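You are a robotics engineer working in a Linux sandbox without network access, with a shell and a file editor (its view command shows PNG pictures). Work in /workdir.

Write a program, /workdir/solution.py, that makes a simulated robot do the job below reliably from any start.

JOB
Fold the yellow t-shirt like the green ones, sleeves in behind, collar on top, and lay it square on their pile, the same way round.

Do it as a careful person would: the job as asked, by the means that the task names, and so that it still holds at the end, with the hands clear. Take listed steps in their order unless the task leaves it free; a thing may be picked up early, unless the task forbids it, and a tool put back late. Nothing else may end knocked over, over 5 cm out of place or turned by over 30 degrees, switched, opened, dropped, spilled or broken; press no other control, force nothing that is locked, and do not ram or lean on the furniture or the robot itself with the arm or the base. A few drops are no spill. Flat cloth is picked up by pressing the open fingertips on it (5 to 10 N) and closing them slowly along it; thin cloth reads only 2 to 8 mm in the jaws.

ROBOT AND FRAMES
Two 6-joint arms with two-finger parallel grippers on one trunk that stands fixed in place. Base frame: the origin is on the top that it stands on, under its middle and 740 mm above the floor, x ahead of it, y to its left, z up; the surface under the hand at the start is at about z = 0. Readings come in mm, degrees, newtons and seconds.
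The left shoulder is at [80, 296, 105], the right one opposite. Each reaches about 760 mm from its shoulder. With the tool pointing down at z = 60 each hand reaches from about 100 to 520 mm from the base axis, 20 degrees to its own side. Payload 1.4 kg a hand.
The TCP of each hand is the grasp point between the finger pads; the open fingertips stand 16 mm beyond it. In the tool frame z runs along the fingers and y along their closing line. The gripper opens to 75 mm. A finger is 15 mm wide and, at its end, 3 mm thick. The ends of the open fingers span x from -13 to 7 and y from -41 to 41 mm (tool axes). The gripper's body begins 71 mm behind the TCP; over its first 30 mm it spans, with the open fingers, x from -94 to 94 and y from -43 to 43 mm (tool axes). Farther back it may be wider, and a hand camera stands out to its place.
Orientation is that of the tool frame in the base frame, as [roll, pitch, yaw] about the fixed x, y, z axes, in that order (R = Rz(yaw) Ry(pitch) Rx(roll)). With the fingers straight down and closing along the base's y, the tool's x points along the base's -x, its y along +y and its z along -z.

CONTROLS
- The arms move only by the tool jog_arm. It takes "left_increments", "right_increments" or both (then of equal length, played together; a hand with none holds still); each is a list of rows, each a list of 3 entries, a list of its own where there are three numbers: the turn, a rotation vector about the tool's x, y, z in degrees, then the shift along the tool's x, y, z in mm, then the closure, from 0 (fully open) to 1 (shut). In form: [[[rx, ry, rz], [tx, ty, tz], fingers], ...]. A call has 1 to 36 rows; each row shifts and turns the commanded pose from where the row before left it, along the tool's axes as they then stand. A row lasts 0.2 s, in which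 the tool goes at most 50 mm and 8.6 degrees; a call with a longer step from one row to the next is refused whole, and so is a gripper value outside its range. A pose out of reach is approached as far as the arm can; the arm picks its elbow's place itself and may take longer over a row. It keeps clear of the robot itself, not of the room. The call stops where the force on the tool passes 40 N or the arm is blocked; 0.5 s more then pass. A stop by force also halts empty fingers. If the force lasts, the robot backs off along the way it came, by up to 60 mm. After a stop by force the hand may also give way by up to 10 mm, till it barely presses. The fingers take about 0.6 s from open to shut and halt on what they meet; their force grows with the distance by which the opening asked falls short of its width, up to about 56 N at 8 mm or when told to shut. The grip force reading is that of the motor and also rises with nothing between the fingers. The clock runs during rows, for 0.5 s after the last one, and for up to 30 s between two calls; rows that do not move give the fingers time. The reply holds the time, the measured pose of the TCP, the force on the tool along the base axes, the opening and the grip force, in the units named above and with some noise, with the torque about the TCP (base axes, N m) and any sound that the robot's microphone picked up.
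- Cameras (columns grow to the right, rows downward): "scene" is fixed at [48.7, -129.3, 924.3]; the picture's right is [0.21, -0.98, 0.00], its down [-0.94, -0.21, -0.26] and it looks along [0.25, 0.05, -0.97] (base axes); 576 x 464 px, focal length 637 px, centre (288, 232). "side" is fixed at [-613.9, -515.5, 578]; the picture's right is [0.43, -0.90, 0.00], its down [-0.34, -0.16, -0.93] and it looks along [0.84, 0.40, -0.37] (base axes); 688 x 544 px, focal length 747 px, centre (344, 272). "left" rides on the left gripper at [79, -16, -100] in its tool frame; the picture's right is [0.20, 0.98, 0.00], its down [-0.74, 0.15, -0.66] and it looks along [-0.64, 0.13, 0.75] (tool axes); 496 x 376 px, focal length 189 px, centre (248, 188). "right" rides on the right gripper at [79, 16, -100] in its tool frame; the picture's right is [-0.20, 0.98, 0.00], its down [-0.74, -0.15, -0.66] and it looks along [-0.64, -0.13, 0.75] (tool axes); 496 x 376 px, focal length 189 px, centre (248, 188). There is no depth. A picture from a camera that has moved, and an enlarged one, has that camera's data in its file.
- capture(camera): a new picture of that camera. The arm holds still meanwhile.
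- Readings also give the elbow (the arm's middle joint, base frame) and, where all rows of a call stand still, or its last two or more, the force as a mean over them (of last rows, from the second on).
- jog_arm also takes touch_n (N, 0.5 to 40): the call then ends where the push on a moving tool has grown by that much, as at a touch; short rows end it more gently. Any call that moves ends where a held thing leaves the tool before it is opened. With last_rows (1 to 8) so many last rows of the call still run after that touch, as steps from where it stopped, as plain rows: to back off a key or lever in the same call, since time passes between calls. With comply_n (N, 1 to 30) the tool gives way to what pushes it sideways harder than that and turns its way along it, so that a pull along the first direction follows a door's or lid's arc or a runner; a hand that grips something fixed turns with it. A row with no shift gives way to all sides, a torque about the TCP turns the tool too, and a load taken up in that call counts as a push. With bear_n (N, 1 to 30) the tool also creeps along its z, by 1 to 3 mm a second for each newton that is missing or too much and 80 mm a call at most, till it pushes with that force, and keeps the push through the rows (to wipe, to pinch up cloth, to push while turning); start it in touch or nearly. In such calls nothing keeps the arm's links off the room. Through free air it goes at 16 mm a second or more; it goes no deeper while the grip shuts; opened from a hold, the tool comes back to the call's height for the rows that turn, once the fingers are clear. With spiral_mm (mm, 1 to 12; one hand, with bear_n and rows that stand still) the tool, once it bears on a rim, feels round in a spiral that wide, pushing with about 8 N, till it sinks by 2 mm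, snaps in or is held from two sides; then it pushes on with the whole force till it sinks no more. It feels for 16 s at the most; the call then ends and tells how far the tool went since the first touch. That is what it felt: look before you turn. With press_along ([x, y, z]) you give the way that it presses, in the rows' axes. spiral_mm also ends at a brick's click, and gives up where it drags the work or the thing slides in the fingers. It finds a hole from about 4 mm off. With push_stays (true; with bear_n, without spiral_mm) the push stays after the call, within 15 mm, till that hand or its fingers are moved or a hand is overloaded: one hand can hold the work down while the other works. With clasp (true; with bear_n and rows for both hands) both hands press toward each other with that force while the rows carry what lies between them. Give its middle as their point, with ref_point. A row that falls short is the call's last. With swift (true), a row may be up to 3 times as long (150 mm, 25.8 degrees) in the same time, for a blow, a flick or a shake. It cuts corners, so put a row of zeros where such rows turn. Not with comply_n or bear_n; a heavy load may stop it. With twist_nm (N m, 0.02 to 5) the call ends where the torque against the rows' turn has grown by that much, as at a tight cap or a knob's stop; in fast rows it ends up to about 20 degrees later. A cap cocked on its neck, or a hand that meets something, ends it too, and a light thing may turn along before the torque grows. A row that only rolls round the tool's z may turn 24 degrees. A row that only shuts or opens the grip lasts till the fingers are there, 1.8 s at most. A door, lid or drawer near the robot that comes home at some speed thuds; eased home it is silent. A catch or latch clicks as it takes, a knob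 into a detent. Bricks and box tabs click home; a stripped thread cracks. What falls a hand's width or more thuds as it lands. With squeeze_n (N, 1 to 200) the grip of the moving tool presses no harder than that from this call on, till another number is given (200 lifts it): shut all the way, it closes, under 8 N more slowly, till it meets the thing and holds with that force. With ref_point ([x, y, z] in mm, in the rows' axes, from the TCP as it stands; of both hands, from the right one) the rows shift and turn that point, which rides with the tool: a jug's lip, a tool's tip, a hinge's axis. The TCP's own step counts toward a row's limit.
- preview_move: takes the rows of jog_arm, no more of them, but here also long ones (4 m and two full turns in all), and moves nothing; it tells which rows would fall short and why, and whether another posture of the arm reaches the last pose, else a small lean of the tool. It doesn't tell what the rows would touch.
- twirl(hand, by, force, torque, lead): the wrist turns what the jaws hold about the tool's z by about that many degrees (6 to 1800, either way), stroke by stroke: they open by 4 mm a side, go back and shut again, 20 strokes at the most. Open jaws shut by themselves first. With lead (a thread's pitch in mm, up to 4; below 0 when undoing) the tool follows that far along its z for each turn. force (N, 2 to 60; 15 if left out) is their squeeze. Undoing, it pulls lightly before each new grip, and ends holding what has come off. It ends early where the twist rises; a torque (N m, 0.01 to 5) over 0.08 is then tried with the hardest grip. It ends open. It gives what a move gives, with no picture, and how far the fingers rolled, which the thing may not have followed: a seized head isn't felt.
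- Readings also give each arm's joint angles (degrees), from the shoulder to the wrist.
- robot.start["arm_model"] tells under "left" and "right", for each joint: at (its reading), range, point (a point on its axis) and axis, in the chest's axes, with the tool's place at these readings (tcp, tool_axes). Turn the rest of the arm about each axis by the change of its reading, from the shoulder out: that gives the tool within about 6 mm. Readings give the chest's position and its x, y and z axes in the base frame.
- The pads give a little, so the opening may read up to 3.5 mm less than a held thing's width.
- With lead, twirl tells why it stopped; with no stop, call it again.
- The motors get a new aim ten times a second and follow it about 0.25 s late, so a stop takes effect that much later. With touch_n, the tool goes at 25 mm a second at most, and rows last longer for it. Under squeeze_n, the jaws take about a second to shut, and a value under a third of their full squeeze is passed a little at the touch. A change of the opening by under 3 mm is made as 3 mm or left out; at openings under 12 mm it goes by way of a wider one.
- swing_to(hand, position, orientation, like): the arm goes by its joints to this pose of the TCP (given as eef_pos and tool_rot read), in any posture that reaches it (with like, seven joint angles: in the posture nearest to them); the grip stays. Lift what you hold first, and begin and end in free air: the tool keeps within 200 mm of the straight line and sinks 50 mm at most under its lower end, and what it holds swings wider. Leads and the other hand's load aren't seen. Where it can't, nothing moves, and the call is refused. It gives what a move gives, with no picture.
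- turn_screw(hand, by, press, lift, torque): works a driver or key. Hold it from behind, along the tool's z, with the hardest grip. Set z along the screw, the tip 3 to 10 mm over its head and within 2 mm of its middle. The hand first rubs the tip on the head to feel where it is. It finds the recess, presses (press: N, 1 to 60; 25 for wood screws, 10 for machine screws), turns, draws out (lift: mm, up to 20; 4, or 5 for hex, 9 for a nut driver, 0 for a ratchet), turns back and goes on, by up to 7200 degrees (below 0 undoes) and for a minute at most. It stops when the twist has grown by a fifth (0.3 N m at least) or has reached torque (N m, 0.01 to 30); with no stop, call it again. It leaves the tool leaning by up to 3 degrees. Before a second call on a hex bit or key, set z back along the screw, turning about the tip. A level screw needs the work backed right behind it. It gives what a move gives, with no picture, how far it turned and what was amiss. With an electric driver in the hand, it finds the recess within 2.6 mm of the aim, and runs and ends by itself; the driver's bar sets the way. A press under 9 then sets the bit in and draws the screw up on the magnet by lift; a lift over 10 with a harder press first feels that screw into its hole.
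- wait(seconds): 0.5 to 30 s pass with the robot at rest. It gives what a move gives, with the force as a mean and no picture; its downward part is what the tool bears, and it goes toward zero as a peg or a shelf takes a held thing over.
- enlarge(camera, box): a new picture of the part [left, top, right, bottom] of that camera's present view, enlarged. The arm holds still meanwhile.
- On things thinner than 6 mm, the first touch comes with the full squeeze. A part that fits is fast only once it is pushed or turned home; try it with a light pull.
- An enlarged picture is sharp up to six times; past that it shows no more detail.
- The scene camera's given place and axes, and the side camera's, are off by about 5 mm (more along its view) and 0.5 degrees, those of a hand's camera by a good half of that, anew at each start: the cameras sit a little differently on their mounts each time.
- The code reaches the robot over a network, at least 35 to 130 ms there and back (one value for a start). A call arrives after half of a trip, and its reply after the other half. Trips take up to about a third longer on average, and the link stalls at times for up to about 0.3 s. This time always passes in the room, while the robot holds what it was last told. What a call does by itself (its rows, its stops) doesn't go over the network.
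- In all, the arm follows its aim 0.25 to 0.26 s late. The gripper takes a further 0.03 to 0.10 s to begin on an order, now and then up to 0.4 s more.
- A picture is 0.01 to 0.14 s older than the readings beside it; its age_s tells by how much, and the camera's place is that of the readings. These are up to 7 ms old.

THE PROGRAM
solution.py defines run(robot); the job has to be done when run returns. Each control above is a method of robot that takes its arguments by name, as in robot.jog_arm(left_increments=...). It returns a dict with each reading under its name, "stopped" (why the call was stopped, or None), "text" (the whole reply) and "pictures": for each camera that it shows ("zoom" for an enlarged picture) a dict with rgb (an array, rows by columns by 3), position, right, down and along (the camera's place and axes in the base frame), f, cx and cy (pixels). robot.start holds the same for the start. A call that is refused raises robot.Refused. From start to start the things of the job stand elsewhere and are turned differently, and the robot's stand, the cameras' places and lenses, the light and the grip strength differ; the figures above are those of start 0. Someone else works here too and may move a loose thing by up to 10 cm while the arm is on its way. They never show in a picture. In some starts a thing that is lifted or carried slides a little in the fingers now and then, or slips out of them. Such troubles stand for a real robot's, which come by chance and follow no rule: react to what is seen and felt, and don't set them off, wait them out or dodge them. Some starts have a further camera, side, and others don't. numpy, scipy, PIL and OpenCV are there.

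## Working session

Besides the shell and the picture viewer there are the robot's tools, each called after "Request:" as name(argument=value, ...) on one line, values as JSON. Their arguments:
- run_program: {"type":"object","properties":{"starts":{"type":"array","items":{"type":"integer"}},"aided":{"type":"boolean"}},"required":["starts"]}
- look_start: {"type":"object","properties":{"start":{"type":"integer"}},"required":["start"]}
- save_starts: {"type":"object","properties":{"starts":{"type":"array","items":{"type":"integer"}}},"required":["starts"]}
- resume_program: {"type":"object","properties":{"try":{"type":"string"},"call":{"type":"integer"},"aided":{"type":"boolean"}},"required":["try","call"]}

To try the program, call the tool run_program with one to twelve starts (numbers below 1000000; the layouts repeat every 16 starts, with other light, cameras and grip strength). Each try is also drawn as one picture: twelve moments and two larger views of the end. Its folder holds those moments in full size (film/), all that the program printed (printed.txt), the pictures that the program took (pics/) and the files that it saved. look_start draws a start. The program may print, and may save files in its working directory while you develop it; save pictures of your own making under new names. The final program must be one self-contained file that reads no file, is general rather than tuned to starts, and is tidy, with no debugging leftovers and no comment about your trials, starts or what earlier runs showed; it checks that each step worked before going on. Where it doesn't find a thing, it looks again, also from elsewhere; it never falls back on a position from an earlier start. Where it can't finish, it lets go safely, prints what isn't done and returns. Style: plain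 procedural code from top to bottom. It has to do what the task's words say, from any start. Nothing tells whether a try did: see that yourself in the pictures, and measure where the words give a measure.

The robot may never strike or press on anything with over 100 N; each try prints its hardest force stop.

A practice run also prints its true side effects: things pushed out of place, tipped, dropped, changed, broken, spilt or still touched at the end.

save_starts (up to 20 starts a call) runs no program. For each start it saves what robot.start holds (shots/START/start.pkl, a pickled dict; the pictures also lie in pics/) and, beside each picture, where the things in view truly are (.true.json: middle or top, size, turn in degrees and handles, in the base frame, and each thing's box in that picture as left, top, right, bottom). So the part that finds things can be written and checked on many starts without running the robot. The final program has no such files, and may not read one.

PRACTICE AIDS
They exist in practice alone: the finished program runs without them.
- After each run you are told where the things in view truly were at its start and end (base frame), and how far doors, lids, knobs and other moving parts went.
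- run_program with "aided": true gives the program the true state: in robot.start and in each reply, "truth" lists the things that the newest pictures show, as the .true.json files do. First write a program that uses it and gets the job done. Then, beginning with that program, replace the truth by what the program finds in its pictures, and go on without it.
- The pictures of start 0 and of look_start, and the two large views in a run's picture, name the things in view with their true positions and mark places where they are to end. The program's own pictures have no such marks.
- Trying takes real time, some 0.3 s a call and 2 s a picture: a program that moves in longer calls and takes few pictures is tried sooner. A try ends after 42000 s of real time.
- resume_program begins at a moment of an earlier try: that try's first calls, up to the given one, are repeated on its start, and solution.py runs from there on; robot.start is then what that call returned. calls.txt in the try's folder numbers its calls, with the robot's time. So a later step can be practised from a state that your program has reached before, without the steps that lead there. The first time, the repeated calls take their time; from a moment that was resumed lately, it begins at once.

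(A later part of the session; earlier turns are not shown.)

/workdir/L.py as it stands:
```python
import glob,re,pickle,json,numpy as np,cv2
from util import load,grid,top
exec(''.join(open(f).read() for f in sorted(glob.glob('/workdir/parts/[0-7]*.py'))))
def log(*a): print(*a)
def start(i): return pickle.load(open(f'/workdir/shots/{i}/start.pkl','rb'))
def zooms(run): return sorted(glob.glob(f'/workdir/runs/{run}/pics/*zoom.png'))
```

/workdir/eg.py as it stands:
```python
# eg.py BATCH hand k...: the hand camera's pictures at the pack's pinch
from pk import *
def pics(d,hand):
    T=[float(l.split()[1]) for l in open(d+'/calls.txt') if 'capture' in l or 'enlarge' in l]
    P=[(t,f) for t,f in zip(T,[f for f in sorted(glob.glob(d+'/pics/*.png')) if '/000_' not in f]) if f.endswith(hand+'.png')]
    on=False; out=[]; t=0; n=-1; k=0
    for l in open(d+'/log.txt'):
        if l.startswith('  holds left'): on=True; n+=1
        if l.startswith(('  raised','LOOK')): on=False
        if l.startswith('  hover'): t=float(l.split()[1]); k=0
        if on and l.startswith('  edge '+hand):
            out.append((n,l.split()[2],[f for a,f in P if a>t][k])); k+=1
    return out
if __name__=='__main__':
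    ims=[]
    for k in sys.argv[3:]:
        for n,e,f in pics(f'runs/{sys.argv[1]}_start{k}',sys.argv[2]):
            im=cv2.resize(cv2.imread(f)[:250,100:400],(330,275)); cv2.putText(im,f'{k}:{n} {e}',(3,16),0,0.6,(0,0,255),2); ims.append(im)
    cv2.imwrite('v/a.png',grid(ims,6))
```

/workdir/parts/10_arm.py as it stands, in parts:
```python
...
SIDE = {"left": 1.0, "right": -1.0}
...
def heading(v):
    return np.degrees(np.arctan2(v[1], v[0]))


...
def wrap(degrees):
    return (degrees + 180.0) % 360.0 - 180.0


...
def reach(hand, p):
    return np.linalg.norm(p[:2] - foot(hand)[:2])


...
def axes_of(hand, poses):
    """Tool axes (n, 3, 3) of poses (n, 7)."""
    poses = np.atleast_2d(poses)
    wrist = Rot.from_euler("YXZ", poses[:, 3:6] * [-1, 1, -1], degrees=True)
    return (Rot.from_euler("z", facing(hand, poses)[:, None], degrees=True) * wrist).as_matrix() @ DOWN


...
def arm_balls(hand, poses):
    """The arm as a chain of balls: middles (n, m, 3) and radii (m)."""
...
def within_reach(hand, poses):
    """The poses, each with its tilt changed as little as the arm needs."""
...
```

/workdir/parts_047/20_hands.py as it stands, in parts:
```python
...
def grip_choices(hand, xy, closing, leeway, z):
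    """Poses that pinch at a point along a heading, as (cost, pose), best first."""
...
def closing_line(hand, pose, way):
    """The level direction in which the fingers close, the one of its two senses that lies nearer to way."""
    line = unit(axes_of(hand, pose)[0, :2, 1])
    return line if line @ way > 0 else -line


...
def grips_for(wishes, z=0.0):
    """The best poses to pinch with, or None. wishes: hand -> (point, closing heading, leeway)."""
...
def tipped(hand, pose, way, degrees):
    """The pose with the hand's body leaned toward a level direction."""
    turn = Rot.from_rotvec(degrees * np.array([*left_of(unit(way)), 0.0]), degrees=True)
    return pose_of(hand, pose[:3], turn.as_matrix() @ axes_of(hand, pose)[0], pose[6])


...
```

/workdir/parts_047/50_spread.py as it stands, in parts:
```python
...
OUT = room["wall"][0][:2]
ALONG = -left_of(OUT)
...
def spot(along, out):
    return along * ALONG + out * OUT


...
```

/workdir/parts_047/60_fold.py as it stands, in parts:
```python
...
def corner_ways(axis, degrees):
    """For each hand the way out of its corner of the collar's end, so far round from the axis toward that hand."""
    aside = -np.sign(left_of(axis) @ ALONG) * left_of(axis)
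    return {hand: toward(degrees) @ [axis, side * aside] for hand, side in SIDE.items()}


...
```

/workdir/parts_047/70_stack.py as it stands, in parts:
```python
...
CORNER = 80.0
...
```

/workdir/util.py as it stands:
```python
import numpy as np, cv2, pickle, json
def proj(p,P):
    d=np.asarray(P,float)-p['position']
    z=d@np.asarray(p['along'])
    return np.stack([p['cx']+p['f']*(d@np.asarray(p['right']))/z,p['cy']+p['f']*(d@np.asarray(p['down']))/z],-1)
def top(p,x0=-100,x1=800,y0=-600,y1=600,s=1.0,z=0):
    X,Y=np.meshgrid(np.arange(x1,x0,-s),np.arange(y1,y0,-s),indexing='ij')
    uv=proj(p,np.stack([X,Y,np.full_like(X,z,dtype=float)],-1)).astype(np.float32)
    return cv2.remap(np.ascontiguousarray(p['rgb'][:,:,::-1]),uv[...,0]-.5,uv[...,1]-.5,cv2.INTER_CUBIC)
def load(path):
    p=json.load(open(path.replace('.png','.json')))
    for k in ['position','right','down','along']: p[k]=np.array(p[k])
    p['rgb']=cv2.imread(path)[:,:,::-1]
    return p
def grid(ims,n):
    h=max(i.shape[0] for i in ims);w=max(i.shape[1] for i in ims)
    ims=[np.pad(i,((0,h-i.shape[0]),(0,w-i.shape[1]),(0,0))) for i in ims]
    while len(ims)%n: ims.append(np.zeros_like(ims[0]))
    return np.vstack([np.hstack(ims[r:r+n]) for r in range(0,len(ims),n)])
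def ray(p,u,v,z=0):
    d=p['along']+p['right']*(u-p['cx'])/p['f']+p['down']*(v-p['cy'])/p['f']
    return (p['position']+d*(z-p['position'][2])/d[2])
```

```bash
cd /workdir && python - <<'E'
from L import *
np.set_printoptions(suppress=True,linewidth=200)
out=ALONG
for t,n in ((344,395),(354,405),(360,410),(365,415),(370,420),(354,420),(375,400)):
  xy=spot(t,n)
  for hd in (-6,0,6):
    c=grip_choices('left',xy,heading(out)+hd,30.0,0.0)
    best={}
    for cost,p in c:
        ask=int(round(wrap(heading(closing_line('left',p,out))-heading(out)-hd)/5)*5)
        key=(ask,p[5]>60)
        if key not in best: best[key]=(round(cost),p[3:6].round().astype(int).tolist(),round(np.degrees(np.arcsin(axes_of('left',p)[0,2,1]))))
    print(t,n,hd,round(reach('left',xy)),best)
E
grep -h -A12 "STRIP.* -1.0" runs/047_start151/log.txt | head -40
```

```text
344 395 -6 530 {(-30, np.False_): (76, [24, 18, -35], 0), (-15, np.False_): (90, [26, 31, -46], 0), (0, np.True_): (110, [13, 6, 113], 10), (-35, np.False_): (111, [26, 7, -35], -9), (-5, np.True_): (114, [15, 10, 114], 10), (-20, np.False_): (117, [23, 13, -49], -9), (-5, np.False_): (121, [19, 19, -63], -9), (-25, np.False_): (126, [27, 32, -35], 8), (-10, np.True_): (137, [17, 38, 128], -8), (0, np.False_): (143, [20, -3, -68], -20), (15, np.False_): (148, [20, -2, -84], -20), (15, np.True_): (149, [20, -2, 96], 20), (-40, np.False_): (151, [32, -1, -35], -18), (5, np.True_): (151, [16, -16, 107], 20), (30, np.True_): (153, [20, 3, 82], 20), (30, np.False_): (154, [20, 3, -98], -20), (10, np.False_): (158, [21, 7, -81], -20), (10, np.True_): (158, [21, 7, 99], 20), (20, np.False_): (159, [19, -11, -88], -20), (20, np.True_): (159, [19, -11, 92], 20), (-10, np.False_): (160, [29, 14, -61], -18), (-45, np.False_): (161, [44, 6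, -29], -15), (35, np.True_): (162, [21, -6, 78], 20), (35, np.False_): (163, [21, -6, -102], -20), (25, np.True_): (164, [19, 12, 85], 20), (25, np.False_): (164, [19, 12, -95], -20), (5, np.False_): (171, [24, 21, -75], -18), (40, np.True_): (175, [25, -20, 72], 18)}
344 395 0 530 {(-30, np.False_): (85, [26, 24, -39], 0), (-15, np.True_): (86, [13, 21, 123], 0), (-35, np.False_): (116, [25, 10, -40], -9), (-5, np.True_): (116, [14, 12, 108], 10), (-20, np.False_): (121, [22, 16, -55], -9), (35, np.False_): (127, [14, -12, -108], -10), (-5, np.False_): (132, [21, 30, -66], -8), (0, np.False_): (141, [19, -5, -76], -20), (0, np.True_): (142, [19, -5, 104], 20), (35, np.True_): (143, [21, -30, 66], 8), (15, np.False_): (149, [20, 0, -90], -20), (15, np.True_): (149, [20, 0, 90], 20), (30, np.True_): (152, [19, 5, 76], 20), (30, np.False_): (153, [19, 5, -104], -20), (5, np.True_): (153, [17, -14, 101], 20), (-40, np.False_): (155, [32, 2, -40], -18), (10, np.False_): (158, [20, 9, -86], -20), (20, np.True_): (158, [20, -9, 87], 20), (10, np.True_): (159, [20, 9, 94], 20), (20, np.False_): (159, [20, -9, -93], -20), (-25, np.False_): (160, [30, 10, -53], -18), (-10, np.False_): (162, [27, 17, -66], -18), (25, np.False_): (163, [17, 14, -101], -20), (-10, np.True_): (164, [27, 17, 114], 18), (-45, np.False_): (165, [43, 11, -33], -15), (5, np.False_): (173, [22, 23, -81], -18), (25, np.True_): (173, [22, -23, 81], 18), (40, np.True_): (173, [27, -17, 67], 18), (-15, np.False_): (173, [34, 30, -58], -15), (40, np.False_): (175, [27, -17, -113], -18)}
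344 395 6 530 {(-30, np.False_): (90, [24, 26, -45], 0), (-15, np.True_): (102, [19, 36, 120], 0), (-20, np.True_): (118, [15, 9, 117], 10), (30, np.False_): (120, [13, -6, -112], -10), (-35, np.False_): (120, [24, 12, -46], -9), (-20, np.False_): (125, [20, 18, -60], -9), (35, np.False_): (125, [15, -10, -113], -10), (35, np.True_): (136, [22, -23, 62], 9), (-25, np.True_): (140, [19, 37, 132], -8), (0, np.False_): (142, [20, -3, -81], -20), (0, np.True_): (143, [20, -3, 99], 20), (-15, np.False_): (147, [20, -4, -66], -20), (15, np.True_): (148, [20, 2, 85], 20), (15, np.False_): (149, [20, 2, -95], -20), (-5, np.False_): (152, [21, 6, -78], -20), (-5, np.True_): (153, [21, 6, 102], 20), (5, np.False_): (153, [19, -12, -85], -20), (5, np.True_): (153, [19, -12, 95], 20), (30, np.True_): (154, [20, 3, 69], 20), (20, np.True_): (158, [21, -7, 81], 20), (20, np.False_): (158, [21, -7, -99], -20), (10, np.True_): (159, [19, 11, 88], 20), (10, np.False_): (159, [19, 11, -92], -20), (-40, np.False_): (160, [31, 5, -45], -18), (25, np.False_): (162, [16, 16, -107], -20), (-25, np.False_): (163, [29, 13, -58], -18), (-10, np.False_): (165, [25, 20, -72], -18), (-10, np.True_): (166, [25, 20, 108], 18), (-45, np.False_): (169, [42, 15, -38], -15), (40, np.True_): (170, [28, -14, 61], 18), (25, np.True_): (171, [24, -21, 75], 18), (40, np.False_): (173, [28, -14, -119], -18)}
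354 405 -6 542 {(-30, np.False_): (82, [29, 21, -33], 0), (-15, np.False_): (93, [27, 31, -46], 0), (-35, np.False_): (113, [26, 7, -34], -9), (-5, np.True_): (119, [15, 10, 115], 10), (-20, np.False_): (124, [27, 17, -46], -9), (-5, np.False_): (133, [25, 27, -59], -8), (0, np.True_): (145, [19, -7, 111], 20), (15, np.False_): (153, [20, -2, -83], -20), (-40, np.False_): (153, [32, -1, -34], -18), (15, np.True_): (153, [20, -2, 97], 20), (30, np.True_): (158, [20, 3, 82], 20), (30, np.False_): (159, [20, 3, -98], -20), (-25, np.False_): (159, [31, 6, -47], -18), (10, np.False_): (162, [21, 7, -80], -20), (-45, np.False_): (162, [44, 6, -28], -15), (10, np.True_): (163, [21, 7, 100], 20), (-10, np.False_): (164, [29, 14, -60], -18), (20, np.True_): (164, [19, -12, 93], 20), (-10, np.True_): (166, [29, 14, 120], 18), (35, np.True_): (167, [21, -7, 79], 20), (35, np.False_): (168, [21, -7, -101], -20), (25, np.False_): (169, [19, 12, -94], -20), (5, np.False_): (176, [24, 21, -74], -18), (5, np.True_): (177, [24, 21, 106], 18), (40, np.True_): (180, [25, -20, 73], 18), (0, np.False_): (187, [30, 34, -66], -15)}
354 405 0 542 {(-30, np.False_): (87, [27, 24, -38], 0), (-15, np.True_): (94, [17, 25, 125], 0), (-35, np.False_): (118, [25, 9, -40], -9), (-20, np.False_): (128, [25, 19, -52], -9), (-5, np.True_): (130, [17, 21, 111], 9), (0, np.True_): (147, [19, -5, 105], 20), (0, np.False_): (150, [21, -1, -73], -20), (15, np.False_): (154, [20, 0, -89], -20), (15, np.True_): (154, [20, 0, 91], 20), (-5, np.False_): (154, [22, 4, -72], -20), (30, np.False_): (158, [19, 5, -103], -20), (-40, np.False_): (158, [32, 2, -39], -18), (30, np.True_): (161, [21, 0, 75], 20), (10, np.False_): (163, [20, 9, -86], -20), (-25, np.False_): (163, [30, 9, -52], -18), (20, np.True_): (163, [20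, -10, 87], 20), (10, np.True_): (164, [20, 9, 94], 20), (20, np.False_): (164, [20, -10, -93], -20), (35, np.True_): (165, [22, -4, 73], 20), (-10, np.False_): (167, [27, 17, -66], -18), (35, np.False_): (167, [22, -4, -107], -20), (-45, np.False_): (167, [43, 10, -33], -15), (25, np.False_): (168, [18, 14, -100], -20), (-10, np.True_): (169, [27, 17, 114], 18), (-15, np.False_): (177, [34, 29, -57], -15), (5, np.False_): (177, [22, 23, -80], -18), (40, np.True_): (178, [27, -18, 67], 18), (5, np.True_): (178, [22, 23, 100], 18)}
354 405 6 542 {(-30, np.False_): (96, [28, 30, -42], 0), (-20, np.True_): (122, [16, 9, 117], 10), (-35, np.False_): (123, [24, 12, -45], -9), (-20, np.False_): (132, [23, 22, -58], -9), (35, np.True_): (144, [24, -28, 61], 8), (0, np.False_): (147, [20, -3, -81], -20), (0, np.True_): (148, [20, -3, 99], 20), (35, np.False_): (148, [27, -32, 58], 8), (-15, np.True_): (149, [18, -8, 114], 20), (15, np.True_): (153, [20, 2, 85], 20), (15, np.False_): (154, [20, 2, -95], -20), (30, np.False_): (156, [19, 7, -109], -20), (-5, np.False_): (156, [22, 6, -77], -20), (-5, np.True_): (157, [22, 6, 103], 20), (5, np.True_): (158, [18, -13, 96], 20), (-40, np.False_): (162, [31, 5, -44], -18), (20, np.True_): (163, [21, -8, 82], 20), (20, np.False_): (163, [21, -8, -98], -20), (10, np.True_): (164, [19, 11, 89], 20), (10, np.False_): (164, [19, 11, -91], -20), (25, np.False_): (167, [16, 16, -106], -20), (-25, np.False_): (167, [29, 12, -57], -18), (-10, np.False_): (169, [25, 19, -71], -18), (-10, np.True_): (171, [25, 19, 109], 18), (-45, np.False_): (171, [42, 14, -37], -15), (40, np.True_): (175, [28, -15, 62], 18), (25, np.True_): (176, [24, -21, 76], 18), (40, np.False_): (177, [28, -15, -118], -18), (5, np.False_): (178, [20, 25, -86], -18), (-15,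 np.False_): (180, [31, 32, -63], -15)}
360 410 -6 549 {(-30, np.False_): (83, [29, 21, -32], 0), (-35, np.False_): (118, [30, 9, -33], -9), (-5, np.True_): (125, [17, 14, 116], 9), (-20, np.False_): (126, [27, 17, -46], -9), (-5, np.False_): (138, [28, 31, -56], -8), (0, np.True_): (148, [19, -7, 111], 20), (-40, np.False_): (154, [32, -2, -34], -18), (15, np.True_): (156, [20, -2, 97], 20), (15, np.False_): (160, [20, 2, -81], -20), (-25, np.False_): (161, [31, 6, -47], -18), (30, np.False_): (161, [20, 3, -97], -20), (-45, np.False_): (163, [44, 6, -28], -15), (10, np.False_): (165, [21, 7, -80], -20), (30, np.True_): (166, [20, -2, 81], 20), (-10, np.False_): (166, [29, 14, -60], -18), (10, np.True_): (166, [21, 7, 100], 20), (20, np.True_): (167, [19, -12, 94], 20), (-10, np.True_): (168, [29, 14, 120], 18), (35, np.True_): (170, [21, -7, 79], 20), (35, np.False_): (171, [21, -7, -101], -20), (25, np.False_): (172, [19, 12, -94], -20), (-15, np.False_): (175, [37, 25, -52], -15), (5, np.False_): (178, [25, 21, -74], -18), (5, np.True_): (179, [25, 21, 106], 18), (40, np.True_): (183, [25, -20, 73], 18), (0, np.False_): (190, [30, 34, -66], -15)}
360 410 0 549 {(-30, np.False_): (92, [31, 26, -36], 0), (-15, np.True_): (100, [20, 29, 127], 0), (-35, np.False_): (123, [29, 12, -38], -9), (-20, np.False_): (130, [25, 19, -52], -9), (-5, np.True_): (141, [22, 30, 115], 8), (0, np.True_): (149, [19, -5, 105], 20), (15, np.False_): (156, [20, 0, -89], -20), (15, np.True_): (157, [20, 0, 91], 20), (-5, np.False_): (157, [22, 3, -71], -20), (-40, np.False_): (159, [32, 2, -39], -18), (30, np.False_): (161, [19, 5, -103], -20), (-25, np.False_): (165, [30, 9, -52], -18), (10, np.False_): (166, [20, 9, -85], -20), (20, np.True_): (166, [20, -10, 88], 20), (10, np.True_): (166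, [20, 9, 95], 20), (20, np.False_): (167, [20, -10, -92], -20), (-45, np.False_): (168, [43, 10, -33], -15), (35, np.True_): (168, [22, -4, 74], 20), (-10, np.False_): (169, [27, 17, -65], -18), (35, np.False_): (170, [22, -4, -106], -20), (-10, np.True_): (171, [27, 17, 115], 18), (25, np.False_): (171, [18, 14, -100], -20), (-15, np.False_): (179, [35, 29, -57], -15), (5, np.False_): (180, [22, 23, -80], -18), (40, np.True_): (181, [27, -18, 68], 18), (5, np.True_): (181, [22, 23, 100], 18), (0, np.False_): (193, [26, 37, -73], -15)}
360 410 6 549 {(-30, np.False_): (98, [28, 29, -42], 0), (-20, np.True_): (125, [16, 9, 118], 10), (-35, np.False_): (129, [28, 15, -43], -9), (-20, np.False_): (138, [26, 26, -55], -8), (0, np.True_): (151, [20, -3, 100], 20), (35, np.False_): (151, [27, -32, 59], 8), (-15, np.True_): (152, [18, -8, 114], 20), (15, np.False_): (156, [20, 2, -94], -20), (30, np.False_): (159, [19, 7, -109], -20), (-5, np.False_): (159, [22, 6, -77], -20), (-5, np.True_): (160, [22, 6, 103], 20), (15, np.True_): (161, [20, -3, 84], 20), (-40, np.False_): (164, [31, 5, -44], -18), (20, np.True_): (166, [21, -8, 82], 20), (20, np.False_): (166, [21, -8, -98], -20), (10, np.False_): (167, [19, 11, -91], -20), (-25, np.False_): (169, [29, 12, -57], -18), (35, np.True_): (170, [24, -7, 66], 19), (-10, np.False_): (172, [26, 19, -71], -18), (-45, np.False_): (173, [42, 14, -37], -15), (-10, np.True_): (173, [26, 19, 109], 18), (40, np.True_): (178, [28, -15, 62], 18), (40, np.False_): (180, [28, -15, -118], -18), (-15, np.False_): (183, [32, 32, -63], -15)}
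365 415 -6 555 {(-30, np.False_): (84, [29, 20, -32], 0), (-35, np.False_): (119, [30, 9, -32], -9), (-20, np.False_): (127, [27, 17, -46], -9), (-5, np.True_): (132, [20, 19, 118], 9), (-5, np.False_): (140, [28, 31, -56], -8), (0, np.True_): (154, [20, -3, 113], 20), (-40, np.False_): (155, [32, -2, -33], -18), (15, np.True_): (159, [20, -3, 97], 20), (-25, np.False_): (163, [31, 6, -46], -18), (30, np.False_): (164, [20, 3, -97], -20), (-45, np.False_): (164, [44, 5, -28], -15), (-10, np.False_): (168, [29, 14, -59], -18), (10, np.True_): (168, [21, 7, 101], 20), (-10, np.True_): (170, [29, 14, 121], 18), (10, np.False_): (172, [22, 11, -78], -19), (35, np.False_): (173, [21, -7, -100], -20), (-15, np.False_): (177, [37, 25, -51], -15), (35, np.True_): (177, [22, -11, 78], 19), (5, np.False_): (180, [25, 20, -73], -18), (5, np.True_): (182, [25, 20, 107], 18), (0, np.False_): (192, [30, 34, -66], -15)}
365 415 0 555 {(-30, np.False_): (93, [31, 26, -36], 0), (-15, np.True_): (105, [24, 33, 129], 0), (-35, np.False_): (125, [29, 12, -38], -9), (-20, np.False_): (135, [29, 23, -49], -8), (-5, np.True_): (147, [25, 34, 118], 8), (0, np.True_): (152, [19, -6, 106], 20), (-40, np.False_): (161, [32, 1, -39], -18), (30, np.False_): (163, [19, 5, -103], -20), (-5, np.False_): (163, [24, 8, -69], -19), (-25, np.False_): (167, [30, 9, -51], -18), (-45, np.False_): (169, [43, 10, -32], -15), (-10, np.False_): (171, [27, 16, -65], -18), (35, np.False_): (172, [22, -5, -106], -20), (-10, np.True_): (173, [27, 16, 115], 18), (35, np.True_): (175, [23, -9, 72], 19), (-15, np.False_): (181, [35, 29, -57], -15), (5, np.False_): (182, [23, 23, -79], -18), (40, np.True_): (183, [27, -18, 68], 18), (0, np.False_): (195, [26, 36, -72], -15)}
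365 415 6 555 {(-35, np.False_): (130, [28, 15, -43], -9), (-20, np.True_): (131, [18, 13, 119], 9), (-20, np.False_): (143, [30, 30, -53], -8), (0, np.True_): (153, [20, -4, 100], 20), (15, np.False_): (159, [20, 2, -94], -20), (30, np.False_): (161, [19, 7, -108], -20), (-5, np.True_): (162, [22, 6, 103], 20), (-5, np.False_): (166, [23, 10, -75], -19), (-40, np.False_): (166, [31, 5, -44], -18), (20, np.False_): (169, [21, -8, -98], -20), (35, np.False_): (170, [22, -2, -112], -20), (-25, np.False_): (171, [29, 12, -57], -18), (35, np.True_): (172, [24, -7, 67], 19), (20, np.True_): (173, [22, -12, 81], 19), (-10, np.False_): (174, [26, 19, -71], -18), (-45, np.False_): (174, [42, 14, -37], -15), (-10, np.True_): (175, [26, 19, 109], 18), (-30, np.False_): (180, [38, 23, -49], -15), (40, np.True_): (180, [28, -15, 62], 18), (40, np.False_): (184, [30, -19, 60], 17), (-15, np.False_): (185, [32, 32, -63], -15), (-15, np.True_): (187, [32, 32, 117], 15)}
370 420 -6 562 {(-30, np.False_): (88, [34, 23, -30], 0), (-35, np.False_): (120, [30, 9, -32], -9), (-20, np.False_): (132, [31, 20, -43], -8), (-5, np.True_): (138, [22, 23, 120], 9), (0, np.True_): (156, [20, -3, 113], 20), (-40, np.False_): (156, [32, -2, -33], -18), (-25, np.False_): (164, [31, 6, -46], -18), (-45, np.False_): (165, [44, 5, -28], -15), (15, np.True_): (166, [21, 2, 99], 20), (-5, np.False_): (166, [27, 9, -61], -19), (-10, np.False_): (170, [29, 13, -59], -18), (10, np.True_): (171, [21, 7, 101], 20), (-10, np.True_): (172, [29, 13, 121], 18), (35, np.False_): (176, [21, -7, -100], -20), (-15, np.False_): (179, [37, 25, -51], -15), (5, np.False_): (183, [25, 20, -73], -18), (5, np.True_): (184, [25, 20, 107], 18), (0, np.False_): (194, [30, 33, -65], -15)}
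370 420 0 562 {(-30, np.False_): (94, [32, 26, -36], 0), (-15, np.True_): (107, [24, 33, 129], 0), (-35, np.False_): (126, [29, 12, -37], -9), (-20, np.False_): (137, [29, 23, -49], -8), (0, np.True_): (159, [21, -1, 108], 20), (-40, np.False_): (162, [32, 1, -38], -18), (-5, np.True_): (163, [22, 3, 109], 20), (30, np.False_): (166, [20, 4, -102], -20), (-25, np.False_): (169, [30, 9, -51], -18), (-5, np.False_): (169, [25, 12, -67], -19), (-45, np.False_): (170, [43, 9, -32], -15), (-10, np.False_): (173, [27, 16, -65], -18), (35, np.False_): (175, [22, -5, -106], -20), (-10, np.True_): (175, [27, 16, 115], 18), (35, np.True_): (182, [25, -14, 70], 19), (-15, np.False_): (183, [35, 29, -57], -15), (40, np.True_): (186, [26, -18, 68], 18)}
370 420 6 562 {(-35, np.False_): (134, [32, 18, -41], -8), (-20, np.True_): (137, [21, 17, 121], 9), (-20, np.False_): (145, [30, 30, -52], -8), (0, np.True_): (160, [21, 1, 102], 20), (30, np.False_): (164, [19, 6, -108], -20), (-5, np.True_): (165, [22, 5, 104], 20), (-40, np.False_): (167, [31, 4, -43], -18), (-5, np.False_): (172, [24, 15, -72], -19), (35, np.False_): (173, [22, -2, -111], -20), (-25, np.False_): (173, [29, 12, -56], -18), (-45, np.False_): (175, [42, 13, -36], -15), (-10, np.False_): (176, [26, 19, -70], -18), (-10, np.True_): (178, [26, 19, 110], 18), (35, np.True_): (179, [26, -11, 65], 19), (-30, np.False_): (182, [38, 23, -49], -15), (40, np.True_): (182, [28, -15, 63], 18), (-15, np.False_): (187, [32, 32, -62], -15), (-15, np.True_): (189, [32, 32, 118], 15), (40, np.False_): (189, [33, -23, 58], 16)}
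354 420 -6 546 {(-30, np.False_): (81, [29, 20, -31], 0), (-15, np.False_): (93, [28, 30, -44], 0), (-35, np.False_): (113, [26, 6, -33], -9), (-5, np.True_): (119, [15, 9, 116], 10), (-20, np.False_): (124, [27, 16, -45], -9), (-5, np.False_): (133, [25, 27, -57], -8), (0, np.True_): (150, [20, -3, 114], 20), (-40, np.False_): (153, [32, -2, -33], -18), (15, np.True_): (155, [20, -3, 98], 20), (15, np.False_): (159, [21, 2, -80], -20), (-25, np.False_): (160, [31, 6, -46], -18), (30, np.True_): (160, [20, 2, 84], 20), (30, np.False_): (160, [20, 2, -96], -20), (-45, np.False_): (162, [44, 5, -27], -15), (10, np.False_): (164, [21, 6, -79], -20), (-10, np.False_): (164, [29, 13, -59], -18), (10, np.True_): (164, [21, 6, 101], 20), (-10, np.True_): (167, [29, 13, 121], 18), (35, np.True_): (169, [21, -7, 80], 20), (35, np.False_): (170, [21, -7, -100], -20), (25, np.False_): (171, [19, 12, -93], -20), (5, np.False_): (177, [25, 20, -73], -18), (5, np.True_): (178, [25, 20, 107], 18), (0, np.False_): (188, [31, 33, -65], -15)}
354 420 0 546 {(-30, np.False_): (87, [27, 23, -37], 0), (-15, np.True_): (94, [17, 25, 126], 0), (-35, np.False_): (122, [29, 12, -37], -9), (-20, np.False_): (129, [26, 19, -51], -9), (-5, np.True_): (131, [18, 20, 113], 9), (0, np.True_): (153, [21, -1, 108], 20), (15, np.False_): (155, [20, -1, -88], -20), (-5, np.False_): (155, [22, 3, -70], -20), (15, np.True_): (155, [20, -1, 92], 20), (-40, np.False_): (158, [32, 1, -38], -18), (30, np.False_): (160, [20, 4, -102], -20), (-25, np.False_): (164, [31, 9, -51], -18), (10, np.False_): (165, [21, 9, -84], -20), (10, np.True_): (165, [21, 9, 96], 20), (-45, np.False_): (167, [43, 9, -32], -15), (-10, np.False_): (167, [28, 16, -64], -18), (35, np.True_): (168, [22, -5, 75], 20), (35, np.False_): (169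, [22, -5, -105], -20), (-10, np.True_): (169, [28, 16, 116], 18), (25, np.False_): (170, [18, 14, -99], -20), (-15, np.False_): (177, [35, 28, -56], -15), (5, np.False_): (179, [23, 22, -78], -18), (5, np.True_): (179, [23, 22, 102], 18), (40, np.True_): (180, [26, -18, 69], 18), (0, np.False_): (191, [27, 36, -71], -15)}
354 420 6 546 {(-30, np.False_): (96, [29, 29, -41], 0), (-20, np.True_): (123, [16, 9, 119], 10), (-35, np.False_): (127, [28, 15, -42], -9), (-20, np.False_): (136, [27, 25, -54], -8), (0, np.True_): (149, [20, -4, 101], 20), (0, np.False_): (153, [21, 1, -78], -20), (15, np.True_): (155, [20, 1, 87], 20), (15, np.False_): (155, [20, 1, -93], -20), (-5, np.False_): (157, [22, 5, -76], -20), (30, np.False_): (158, [19, 6, -108], -20), (-5, np.True_): (159, [22, 5, 104], 20), (-40, np.False_): (163, [31, 4, -43], -18), (20, np.True_): (165, [21, -8, 83], 20), (10, np.False_): (165, [20, 11, -90], -20), (35, np.True_): (165, [22, -3, 69], 20), (35, np.False_): (167, [22, -3, -111], -20), (-25, np.False_): (168, [30, 12, -56], -18), (25, np.False_): (169, [16, 15, -105], -20), (-10, np.False_): (170, [26, 19, -70], -18), (-45, np.False_): (171, [42, 13, -36], -15), (-10, np.True_): (172, [26, 19, 110], 18), (40, np.True_): (177, [28, -16, 63], 18), (5, np.False_): (180, [20, 25, -85], -18), (-15, np.False_): (181, [32, 32, -62], -15), (-15, np.True_): (183, [32, 32, 118], 15), (40, np.False_): (184, [33, -24, 58], 16)}
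375 400 -6 561 {(-30, np.False_): (90, [33, 24, -32], 0), (-35, np.False_): (122, [30, 10, -34], -9), (-20, np.False_): (133, [30, 21, -45], -8), (-5, np.True_): (139, [22, 23, 118], 9), (0, np.True_): (153, [19, -7, 110], 20), (-40, np.False_): (158, [32, -1, -35], -18), (-25, np.False_): (166, [31, 7, -48], -18), (-45, np.False_): (167, [44, 7, -29], -15), (-5, np.False_): (167, [26, 10, -63], -19), (10, np.True_): (171, [21, 7, 99], 20), (30, np.False_): (171, [21, -2, -100], -20), (-10, np.False_): (171, [28, 14, -61], -18), (-10, np.True_): (173, [28, 14, 119], 18), (35, np.False_): (175, [21, -6, -102], -20), (-15, np.False_): (180, [37, 26, -53], -15), (5, np.True_): (184, [24, 21, 105], 18), (40, np.True_): (187, [25, -20, 72], 18), (5, np.False_): (187, [25, 26, -73], -17), (0, np.False_): (195, [29, 34, -68], -15)}
375 400 0 561 {(-30, np.False_): (96, [31, 27, -38], 0), (-35, np.False_): (128, [29, 13, -39], -9), (-20, np.False_): (138, [28, 24, -51], -8), (0, np.True_): (154, [19, -5, 104], 20), (-5, np.True_): (163, [22, 4, 107], 20), (-40, np.False_): (164, [32, 2, -40], -18), (30, np.False_): (165, [19, 5, -104], -20), (-25, np.False_): (170, [30, 10, -53], -18), (-5, np.False_): (170, [25, 13, -69], -19), (-45, np.False_): (172, [43, 11, -34], -15), (35, np.False_): (174, [22, -4, -108], -20), (-10, np.False_): (174, [27, 17, -67], -18), (-10, np.True_): (176, [27, 17, 113], 18), (35, np.True_): (181, [25, -13, 68], 19), (-15, np.False_): (184, [34, 30, -59], -15), (40, np.True_): (184, [27, -17, 66], 18), (-15, np.True_): (187, [34, 30, 121], 15)}
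375 400 6 561 {(-35, np.False_): (136, [31, 19, -43], -8), (-20, np.True_): (138, [20, 18, 119], 9), (-15, np.True_): (157, [18, -8, 113], 20), (0, np.True_): (160, [21, 2, 100], 20), (30, np.False_): (163, [19, 7, -110], -20), (-5, np.True_): (165, [21, 6, 102], 20), (-40, np.False_): (169, [31, 5, -45], -18), (-20, np.False_): (171, [27, 9, -60], -19), (20, np.False_): (171, [21, -7, -99], -20), (35, np.False_): (172, [22, -2, -113], -20), (-25, np.False_): (174, [29, 13, -58], -18), (-45, np.False_): (177, [42, 15, -38], -15), (-10, np.False_): (177, [25, 20, -72], -18), (35, np.True_): (177, [26, -10, 63], 19), (-10, np.True_): (178, [25, 20, 108], 18), (40, np.True_): (181, [28, -14, 61], 18), (-30, np.False_): (183, [38, 24, -50], -15), (25, np.True_): (183, [24, -21, 75], 18), (40, np.False_): (183, [28, -14, -119], -18), (-15, np.False_): (188, [31, 33, -64], -15)}
STRIP 52.5 -1.0 [159, 159, 158, 159, 159, 160, 162, 162, 163, 162, 160, 161, 197, 200, 197, 193, 190, 190, 163] 116.0
STRIP 52.5 1.0 [148, 156, 159, 159, 159, 161, 161, 161, 161, 162, 163, 163, 183, 183, 183, 183, 184, 184, 170] 102.0
  hover 56.1 l [318,267,26,1,3,-54] e[-12,0,6] gap 36.6 r [105,91,28,-4,2,35] e[3,-3,8] gap 37.1
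  edge left 6.5 [337. 266.   4.]
  edge right 7.5 [105.  95.   8.]
  pinch 59.6 l [343,256,0,4,3,-54] e[-1,1,13] gap 2.4 r [110,87,8,-2,4,36] e[-4,7,21] gap 3.2
   truth [[[407,203,31],[550,66,2],[313,-159,1],[185,-25,21]],[155,-131,2],0.72,58,[[100,-55,14],[319,-222,7],[555,64,12],[392,224,12]]]
  past 62.0 [-10, -9, -8, -9, -3, 1, 2, 2, 4, 4, 4, 5, 4, 6, 7, 9, 11, 11] [-8. 13.]
   truth [[[400,206,23],[550,66,2],[313,-159,1],[190,-28,16]],[155,-131,2],0.71,49,[[103,-64,12],[319,-222,7],[555,64,12],[389,226,10]]]
  past 63.2 [-10, -8, -7, -8, -3, 1, 1, 2, 3, 4, 4, 4, 3, 5, 6, 8, 9, 8] [-8. 11.]
   truth [[[391,209,15],[550,67,2],[313,-159,1],[196,-33,16]],[155,-131,2],0.7,47,[[105,-73,9],[319,-222,7],[555,64,11],[383,227,2]]]
  past 64.5 [-6, -6, -5, -4, -3, -1, -1, -1, 0, -1, -2, -2, -2, 0, 1, 3, 4, 3] [-8.  2.]
   truth [[[401,206,29],[550,67,2],[313,-159,1],[199,-44,21]],[155,-131,2],0.7,33,[[105,-73,9],[319,-222,7],[555,64,12],[386,227,3]]]
STRIP 69.3 -1.0 [85, 86, 88, 87, 84, 87, 89, 87, 88, 88, 87, 87, 85, 86, 87, 87, 88, 88, 86] 5.0
STRIP 69.3 1.0 [149, 155, 158, 159, 159, 160, 160, 162, 161, 163, 164, 164, 183, 183, 183, 183, 184, 184, 172] 101.0
  hover 73.8 l [537,33,46,16,16,121] e[-3,1,12] gap 37.6 r [329,-205,28,-2,1,-21] e[-9,-2,8] gap 37.1
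  edge left -8.5 [544.  29.  13.]
  edge right 3.5 [ 340. -201.    5.]
  edge left 6.5 [542.  42.  12.]
  pinch 79.5 l [539,48,10,23,19,123] e[24,-14,26] gap 2.5 r [334,-195,3,1,-1,-23] e[7,-4,16] gap 1.6
   truth [[[441,190,26],[499,112,17],[281,-137,23],[213,-45,21]],[165,-130,2],0.52,37,[[220,-186,6],[526,107,3],[416,223,4],[117,-71,10]]]
  past 81.9 [-10, -6, -3, -1, 0, 1, 3, 4, 6, 7, 7, 8, 10, 11, 11, 14, 14, 11] [-3. 23.]
   truth [[[441,190,26],[506,107,20],[267,-123,25],[211,-42,18]],[165,-130,2],0.51,34,[[220,-185,9],[526,106,2],[416,223,4],[117,-71,10]]]
  past 83.3 [-7, -4, -3, -1, 0, 1, 3, 4, 6, 7, 7, 8, 7, 7, 8, 7, 7, 3] [-3. 12.]
   truth [[[441,190,26],[506,107,20],[261,-112,25],[207,-36,17]],[165,-130,2],0.49,34,[[218,-183,11],[526,106,2],[416,223,4],[117,-71,10]]]
  past 84.5 [-11, -10, -7, -6, -3, -1, 0, 0, 1, 1, 1, 1, 3, 3, 4, 3, 0, 0] [-8.  3.]
--
STRIP 94.5 -1.0 [85, 88, 89, 86, 87, 87, 88, 87, 88, 88, 86, 86, 85, 86, 86, 85, 86, 84, 83] 3.0
STRIP 94.5 1.0 [84, 86, 87, 87, 87, 88, 89, 89, 90, 89, 89, 88, 88, 88, 88, 89, 85, 83, 83] 6.0
  hover 98.2 l [123,-63,32,1,5,15] e[-4,6,10] gap 42.4
  edge left 6.5 [126. -71.  10.]
  pinch 101.6 l [143,-71,10,3,6,17] e[-8,-1,21] gap 3.0
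  hover 105.5 r [196,-189,23,1,4,45] e[-8,-12,1] gap 42.4
  edge right -2.5 [ 210. -178.    3.]
  edge right 8.5 [ 210. -167.    3.]
  pinch 111.2 r [208,-146,3,6,5,47] e[3,0,15] gap 2.6
  lifted 113.8 l [145,-83,206,21,2,-14] e[6,-7,6] gap 2.8 r [204,-159,189,33,30,74] e[-1,-4,-11] gap 2.4
   truth [[[345,123,25],[390,74,20],[243,-116,128],[177,-52,130]],[154,-141,171],0.37,206,[[122,-53,190],[213,-171,197],[429,44,2],[318,160,3]]]
HALF 113.8 336 -22 [-306.  -15.] [array([390., -80.]), array([407.,  80.])] [array([383., -50.]), array([386.,  47.])] [(np.float64(18.02712950346769), np.float64(105.81134127399184)), (np.float64(16.573668426214535), np.float64(58.45332434534947))]
  half 118.2 l [360,147,42,28,-10,-7] e[-2,0,6] gap 2.8 r [432,68,50,14,29,111] e[-2,-5,14] gap 2.4
```

```bash
cd /workdir && python - <<'E'
from L import *
np.set_printoptions(suppress=True,linewidth=200)
names='camera body cuff motor tip mid s1 s2 s3 s4 e1 e2 e3 e4'.split()
def which(l,r):
    a,ra=arm_balls('left',l); b,rb=arm_balls('right',r)
    d=(np.linalg.norm(a[:, :, None] - b[:, None], axis=3) - ra[:, None] - rb)[0]
    i,j=np.unravel_index(d.argmin(),d.shape); return round(d.min()),names[i],names[j]
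for n in (280,300):
 for lean in (14,20,26):
  ways=corner_ways(OUT,CORNER); held={}
  for h,s in SIDE.items():
    c=spot(213-s*93,n); g=grips_for({h:(c-40*ways[h],heading(ways[h]),0.0)},2.0)[h]; g=within_reach(h,tipped(h,g,ways[h],lean))[0]; held[h]=g
  print(n,lean,{h:v[:6].round().astype(int).tolist() for h,v in held.items()},which(held['left'],held['right']))
E
python gr.py '04[7]' | cut -c1-220 | head -30; grep -h "holds\|BOX" runs/047_start14[4-7]/log.txt | head -20
```

```text
280 14 {'left': [305, 83, 2, 14, -3, -77], 'right': [381, 8, 2, 7, 16, -10]} (29, 'body', 'body')
280 20 {'left': [305, 83, 2, 20, -4, -78], 'right': [381, 8, 2, 6, 21, -9]} (51, 'body', 'body')
280 26 {'left': [305, 83, 2, 25, -6, -78], 'right': [381, 8, 2, 8, 27, -8]} (72, 'body', 'body')
300 14 {'left': [319, 98, 2, 13, -4, -74], 'right': [395, 23, 2, 12, 16, -8]} (33, 'body', 'body')
300 20 {'left': [319, 98, 2, 19, -6, -75], 'right': [395, 23, 2, 12, 22, -7]} (54, 'body', 'body')
300 26 {'left': [319, 98, 2, 25, -7, -75], 'right': [395, 23, 2, 14, 28, -5]} (75, 'mid', 'mid')
047_134 [216 195] l hem[53,97] 50/96 r hem[54,-98] 51/99 e17 e10 P[42,57] g5.3 e11 P[54,-67] g7.4 r148dz19 h148dz28  [-51 -7.] 6 [166 210.] green 72
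047_134 [225 202] l hem[45,99] 45/99 r hem[55,-96] 52/99 e6 P[39,54] g7.4 e8 P[58,-71] g3.1 e17 P[41,-67] g6.5 r144dz9 h138dz12 l144dz-23  [ -5 -16.] 3 [223 201.] green 0
047_144 [217 193] l hem[70,90] 67/93 r hem[66,-94] 63/97 e7 P[62,45] g6.8 e6 P[69,-70] g4.7 r156dz3 h154dz8 l148dz9  [14 -9.] 1 [217 198.] green 11
047_144 [221 200] l hem[58,89] 55/100 r hem[40,-93] 43/100 e7 P[49,53] g6.8 e-0 e12 P[41,-57] g6.5 r144dz3 h139dz8 l135dz24  [3 7.] -1 [229 212.] green 0
047_145 [225 195] l hem[45,94] 44/96 r hem[51,-91] 48/96 e9 P[38,54] g6.5 e8 P[51,-66] g6.8 r141dz4 h141dz16 l147dz2  [ 5 -18.] -2 [216 197.] green 11
047_145 [225 193] l hem[38,97] 45/96 r hem[60,-89] 57/96 e8 P[38,52] g6.5 eNone P[65,-63] g4.4 r142dz0 h143dz11 l144dz-7  [ 4 -4.] -3 [216 202.] green 18
047_146 [228 200] l hem[60,95] 57/96 r hem[35,-104] 46/106 e3 P[52,51] g4.7 eNone P[58,-87] g0.0 e14 P[40,-76] g7.3 r154dz5 h153dz13 l153dz-4  [ 3 -6.] 1 [222 208.] green 0
047_147 [218 195] l hem[69,99] 66/97 r hem[50,-90] 47/98 e-0 e12 P[55,44] g7.4 e29 e31 e-12 P[61,-131] g0.0 e6 eNone P[33,-51] g8.2 r130dz6 h121dz16 l120dz14  [15 -2.] 0 [216 207.] green 13
047_147 [224 198] l hem[55,97] 52/99 r hem[30,-82] 44/102 e8 P[45,58] g6.6 eNone P[50,-60] g4.2 r152dz4 h146dz14 l148dz3  [-6 0.] -6 [243 216.] green 0
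047_149 [218 183] l hem[62,83] 59/87 r hem[46,-94] 43/91 e19 e7 P[53,60] g4.4 e11 P[48,-63] g4.8 r148dz3 h146dz8 l148dz11  [-3 -5.] 1 [217 203.] green 0
047_150 [225 193] l hem[38,96] 45/92 r hem[52,-92] 49/95 e3 P[42,43] g6.3 e7 P[53,-63] g6.9 r146dz5 h143dz11 l148dz-11  [ -1 -20.] 0 [207 208.] green 4
047_151 [220 186] l hem[44,88] 42/92 r hem[51,-76] 48/92 e8 P[37,50] g4.8 e15 P[56,-53] g3.3 r126dz5 h123dz15 l117dz3  [-8 15.] -6 [232 188.] green 0
047_154 [222 187] l hem[57,93] 54/93 r hem[58,-89] 55/94 e11 P[52,47] g6.6 eNone P[60,-64] g3.9 r145dz5 h139dz15 l143dz-1  [-1 -2.] -3 [216 194.] green 0
047_154 [220 194] l hem[66,89] 63/90 r hem[58,-98] 55/101 e7 P[57,51] g6.0 eNone P[58,-82] g0.0 e12 P[50,-78] g2.8 r152dz7 h141dz10 l146dz-6  [-17 9.] -12 [194 200.] green 26
047_155 [229 194] l hem[52,94] 49/95 r hem[46,-90] 47/100 e11 P[44,51] g7.3 e34 e1 e4 P[55,-77] g4.8 r158dz6 h154dz9 l155dz-13  [-5 2.] -13 [240 211.] green 0
047_155 [220 195] l hem[48,89] 45/96 r hem[51,-94] 48/96 e3 e12 P[38,41] g7.8 e32 e4 P[56,-85] g4.6 r147dz3 h147dz8 l152dz-8  [ 0 -12.] 5 [217 201.] green 0
047_157 [218 193] l hem[46,90] 43/93 r hem[33,-86] 41/92 e1 e13 P[38,39] g7.0 e17 P[47,-61] g6.7 r123dz6 h125dz15 l125dz-3  [-6 -4.] 2 [216 201.] green 0
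BOX 117.8 [316.  23.] 47 [217. 193.] 0.99 13
  holds left [70. 90.] 67 93
  holds right [ 66. -94.] 63 97
BOX 163.7 [ 475. -400.] 30 [217. 198.] 0.98 10
BOX 168.5 [ 476. -392.] 30 [218. 196.] 0.98 11
BOX 168.5 [ 475. -400.] 30 [217. 198.] 0.98 10
BOX 419.8 [352.  22.] 48 [221. 200.] 0.97 12
  holds left [58. 89.] 55 100
  holds right [ 40. -93.] 43 100
BOX 467.4 [ 457. -393.] 29 [229. 212.] 0.97 11
BOX 469.9 [ 459. -381.] 27 [226. 208.] 0.97 10
BOX 469.9 [ 457. -393.] 29 [229. 212.] 0.97 11
BOX 153.1 [323.  65.] 39 [225. 195.] 0.99 9
  holds left [45. 94.] 44 96
  holds right [ 51. -91.] 48 96
BOX 226.4 [ 408. -363.] 56 [216. 197.] 1.0 4
BOX 231.0 [ 404. -350.] 57 [214. 190.] 1.0 7
BOX 260.8 [ 440. -505.] 53 [226. 189.] 0.99 7
BOX 487.2 [330.  49.] 38 [225. 193.] 0.98 11
  holds left [38. 97.] 45 96
```

```bash
cd /workdir && cat eg2.py eg3.py; python eg3.py right '047' | tail -3
```

```text
# rectified hand views at the pack's pinch
from eg import *
def arr(s): return [np.array([float(v) for v in re.split(r'[,\s]+',t.strip()) if v]) for t in re.findall(r'\[([^\[\]]*)\]',s)]
def cases(d):
    T=[float(l.split()[1]) for l in open(d+'/calls.txt') if 'capture' in l or 'enlarge' in l]
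    P=list(zip(T,[f for f in sorted(glob.glob(d+'/pics/*.png')) if '/000_' not in f]))
    err=scene_error(load(d+'/pics/000_scene.png'))
    on=False; out=[]; n=-1; want={}
    for l in open(d+'/log.txt'):
        if l.startswith('BOX') and not on: bt=float(l.split()[1]); mid=arr(l)[0]; ax=toward(float(l.split(']')[1].split()[0]))
        if l.startswith('  holds left'): on=True; n+=1; sc=remounted(load(min((abs(a-bt),f) for a,f in P if f.endswith('scene.png'))[1]),err); seen=set()
        if l.startswith('  holds'): want[l.split()[1]]=(arr(l)[0],*map(float,l.split(']')[1].split()))
        if l.startswith(('  raised','LOOK')): on=False
        if l.startswith('  hover'): t=float(l.split()[1]); k={'left':0,'right':0}
        if on and l.startswith('  edge'):
            h=l.split()[1]; f=[f for a,f in P if a>t and f.endswith(h+'.png')][k[h]]; k[h]+=1
            out.append(dict(name=f'{d[-3:]}:{n}',hand=h,f=f,e=l.split()[2],tips=arr(l)[0],scene=sc,mid=mid,axis=ax,want=want[h],first=h not in seen)); seen.add(h)
    return out
if __name__=='__main__':
    R={'left':[],'right':[]}
    for d in sorted(glob.glob('runs/04[47]_*')):
        for c in cases(d):
            if not c['first']: continue
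            F=frame_of(c['axis']); o=[]
            for p in (c['scene'],load(c['f'])):
                col,sh=sample(p,GRID,28.0); b=ndimage.binary_opening(sh&(col[...,2]>col[...,0]+3)&(col[...,2]>col[...,1])&(np.linalg.norm(GRID-c['mid'],axis=-1)<110)&(col.sum(-1)>100))
                L=(GRID[b]-c['mid'])@F.T; s=SIDE[c['hand']]
                L=L[L[:,0]>np.percentile(L[:,0],55)]; L=L[s*L[:,1]>np.percentile(s*L[:,1],85)]
                o.append(L.mean(0))
            tp=F@(c['tips'][:2]-c['mid']); err=o[0]-o[1]
            print(c['name'],c['hand'],'mark',o[0].round(),'err',err.round(),'read',tp.round(),'true-wanted station',round(tp[0]+err[0]-c['want'][1]),'e',c['e']); R[c['hand']].append([*err,tp[0]+err[0]-c['want'][1]])
    for h in R: print(h,np.median(R[h],0).round(),np.std(R[h],0).round())
from eg2 import *
hand=sys.argv[1]; ims=[]; R=[]
for d in sorted(glob.glob(f'runs/{sys.argv[2]}_*')):
    for c in cases(d):
        if not c['first'] or c['hand']!=hand: continue
        s=SIDE[hand]; F=frame_of(c['axis']); A,B=np.meshgrid(np.arange(130,-50,-1.0),s*40+np.arange(90,-90,-1.0),indexing='ij'); xy=c['mid']+np.stack([A,B],-1)@F
        pair=[]; tops=[]
        for p in (c['scene'],load(c['f'])):
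            col,sh=sample(p,xy,24.0); im=np.ascontiguousarray((col*sh[...,None])[...,::-1].astype(np.uint8))
            b=ndimage.binary_opening(sh&(col[...,2]>col[...,0]+8)&(col[...,2]>col[...,1])&(A<40)&(s*B>5)&(s*B<70)&(col.sum(-1)>100),iterations=2)
            tops.append(np.percentile(A[b],97) if b.sum()>20 else np.nan); pair.append(im)
        def px(v): return (int(90+s*40-v[1]),int(130-v[0]))
        tp=F@(c['tips'][:2]-c['mid']); cv2.circle(pair[1],px(tp),3,(0,0,255),1); cv2.circle(pair[0],px([c['want'][1],s*c['want'][2]]),3,(0,0,255),1); cv2.circle(pair[0],px(c['want'][0]+[18,0]),3,(255,0,0),1)
        err=tops[0]-tops[1]; R.append([err,tp[0]+err-c['want'][1]])
        im=np.hstack(pair); cv2.putText(im,f"{c['name']} err {err:.0f} off {R[-1][1]:.0f}",(3,12),0,0.45,(0,0,255),1); ims.append(im)
R=np.array(R); print(np.nanmedian(R,0),np.nanstd(R,0)); cv2.imwrite('v/a.png',grid(ims,5))
[-5.         -2.04952178] [6.08546626 6.78307389]
```

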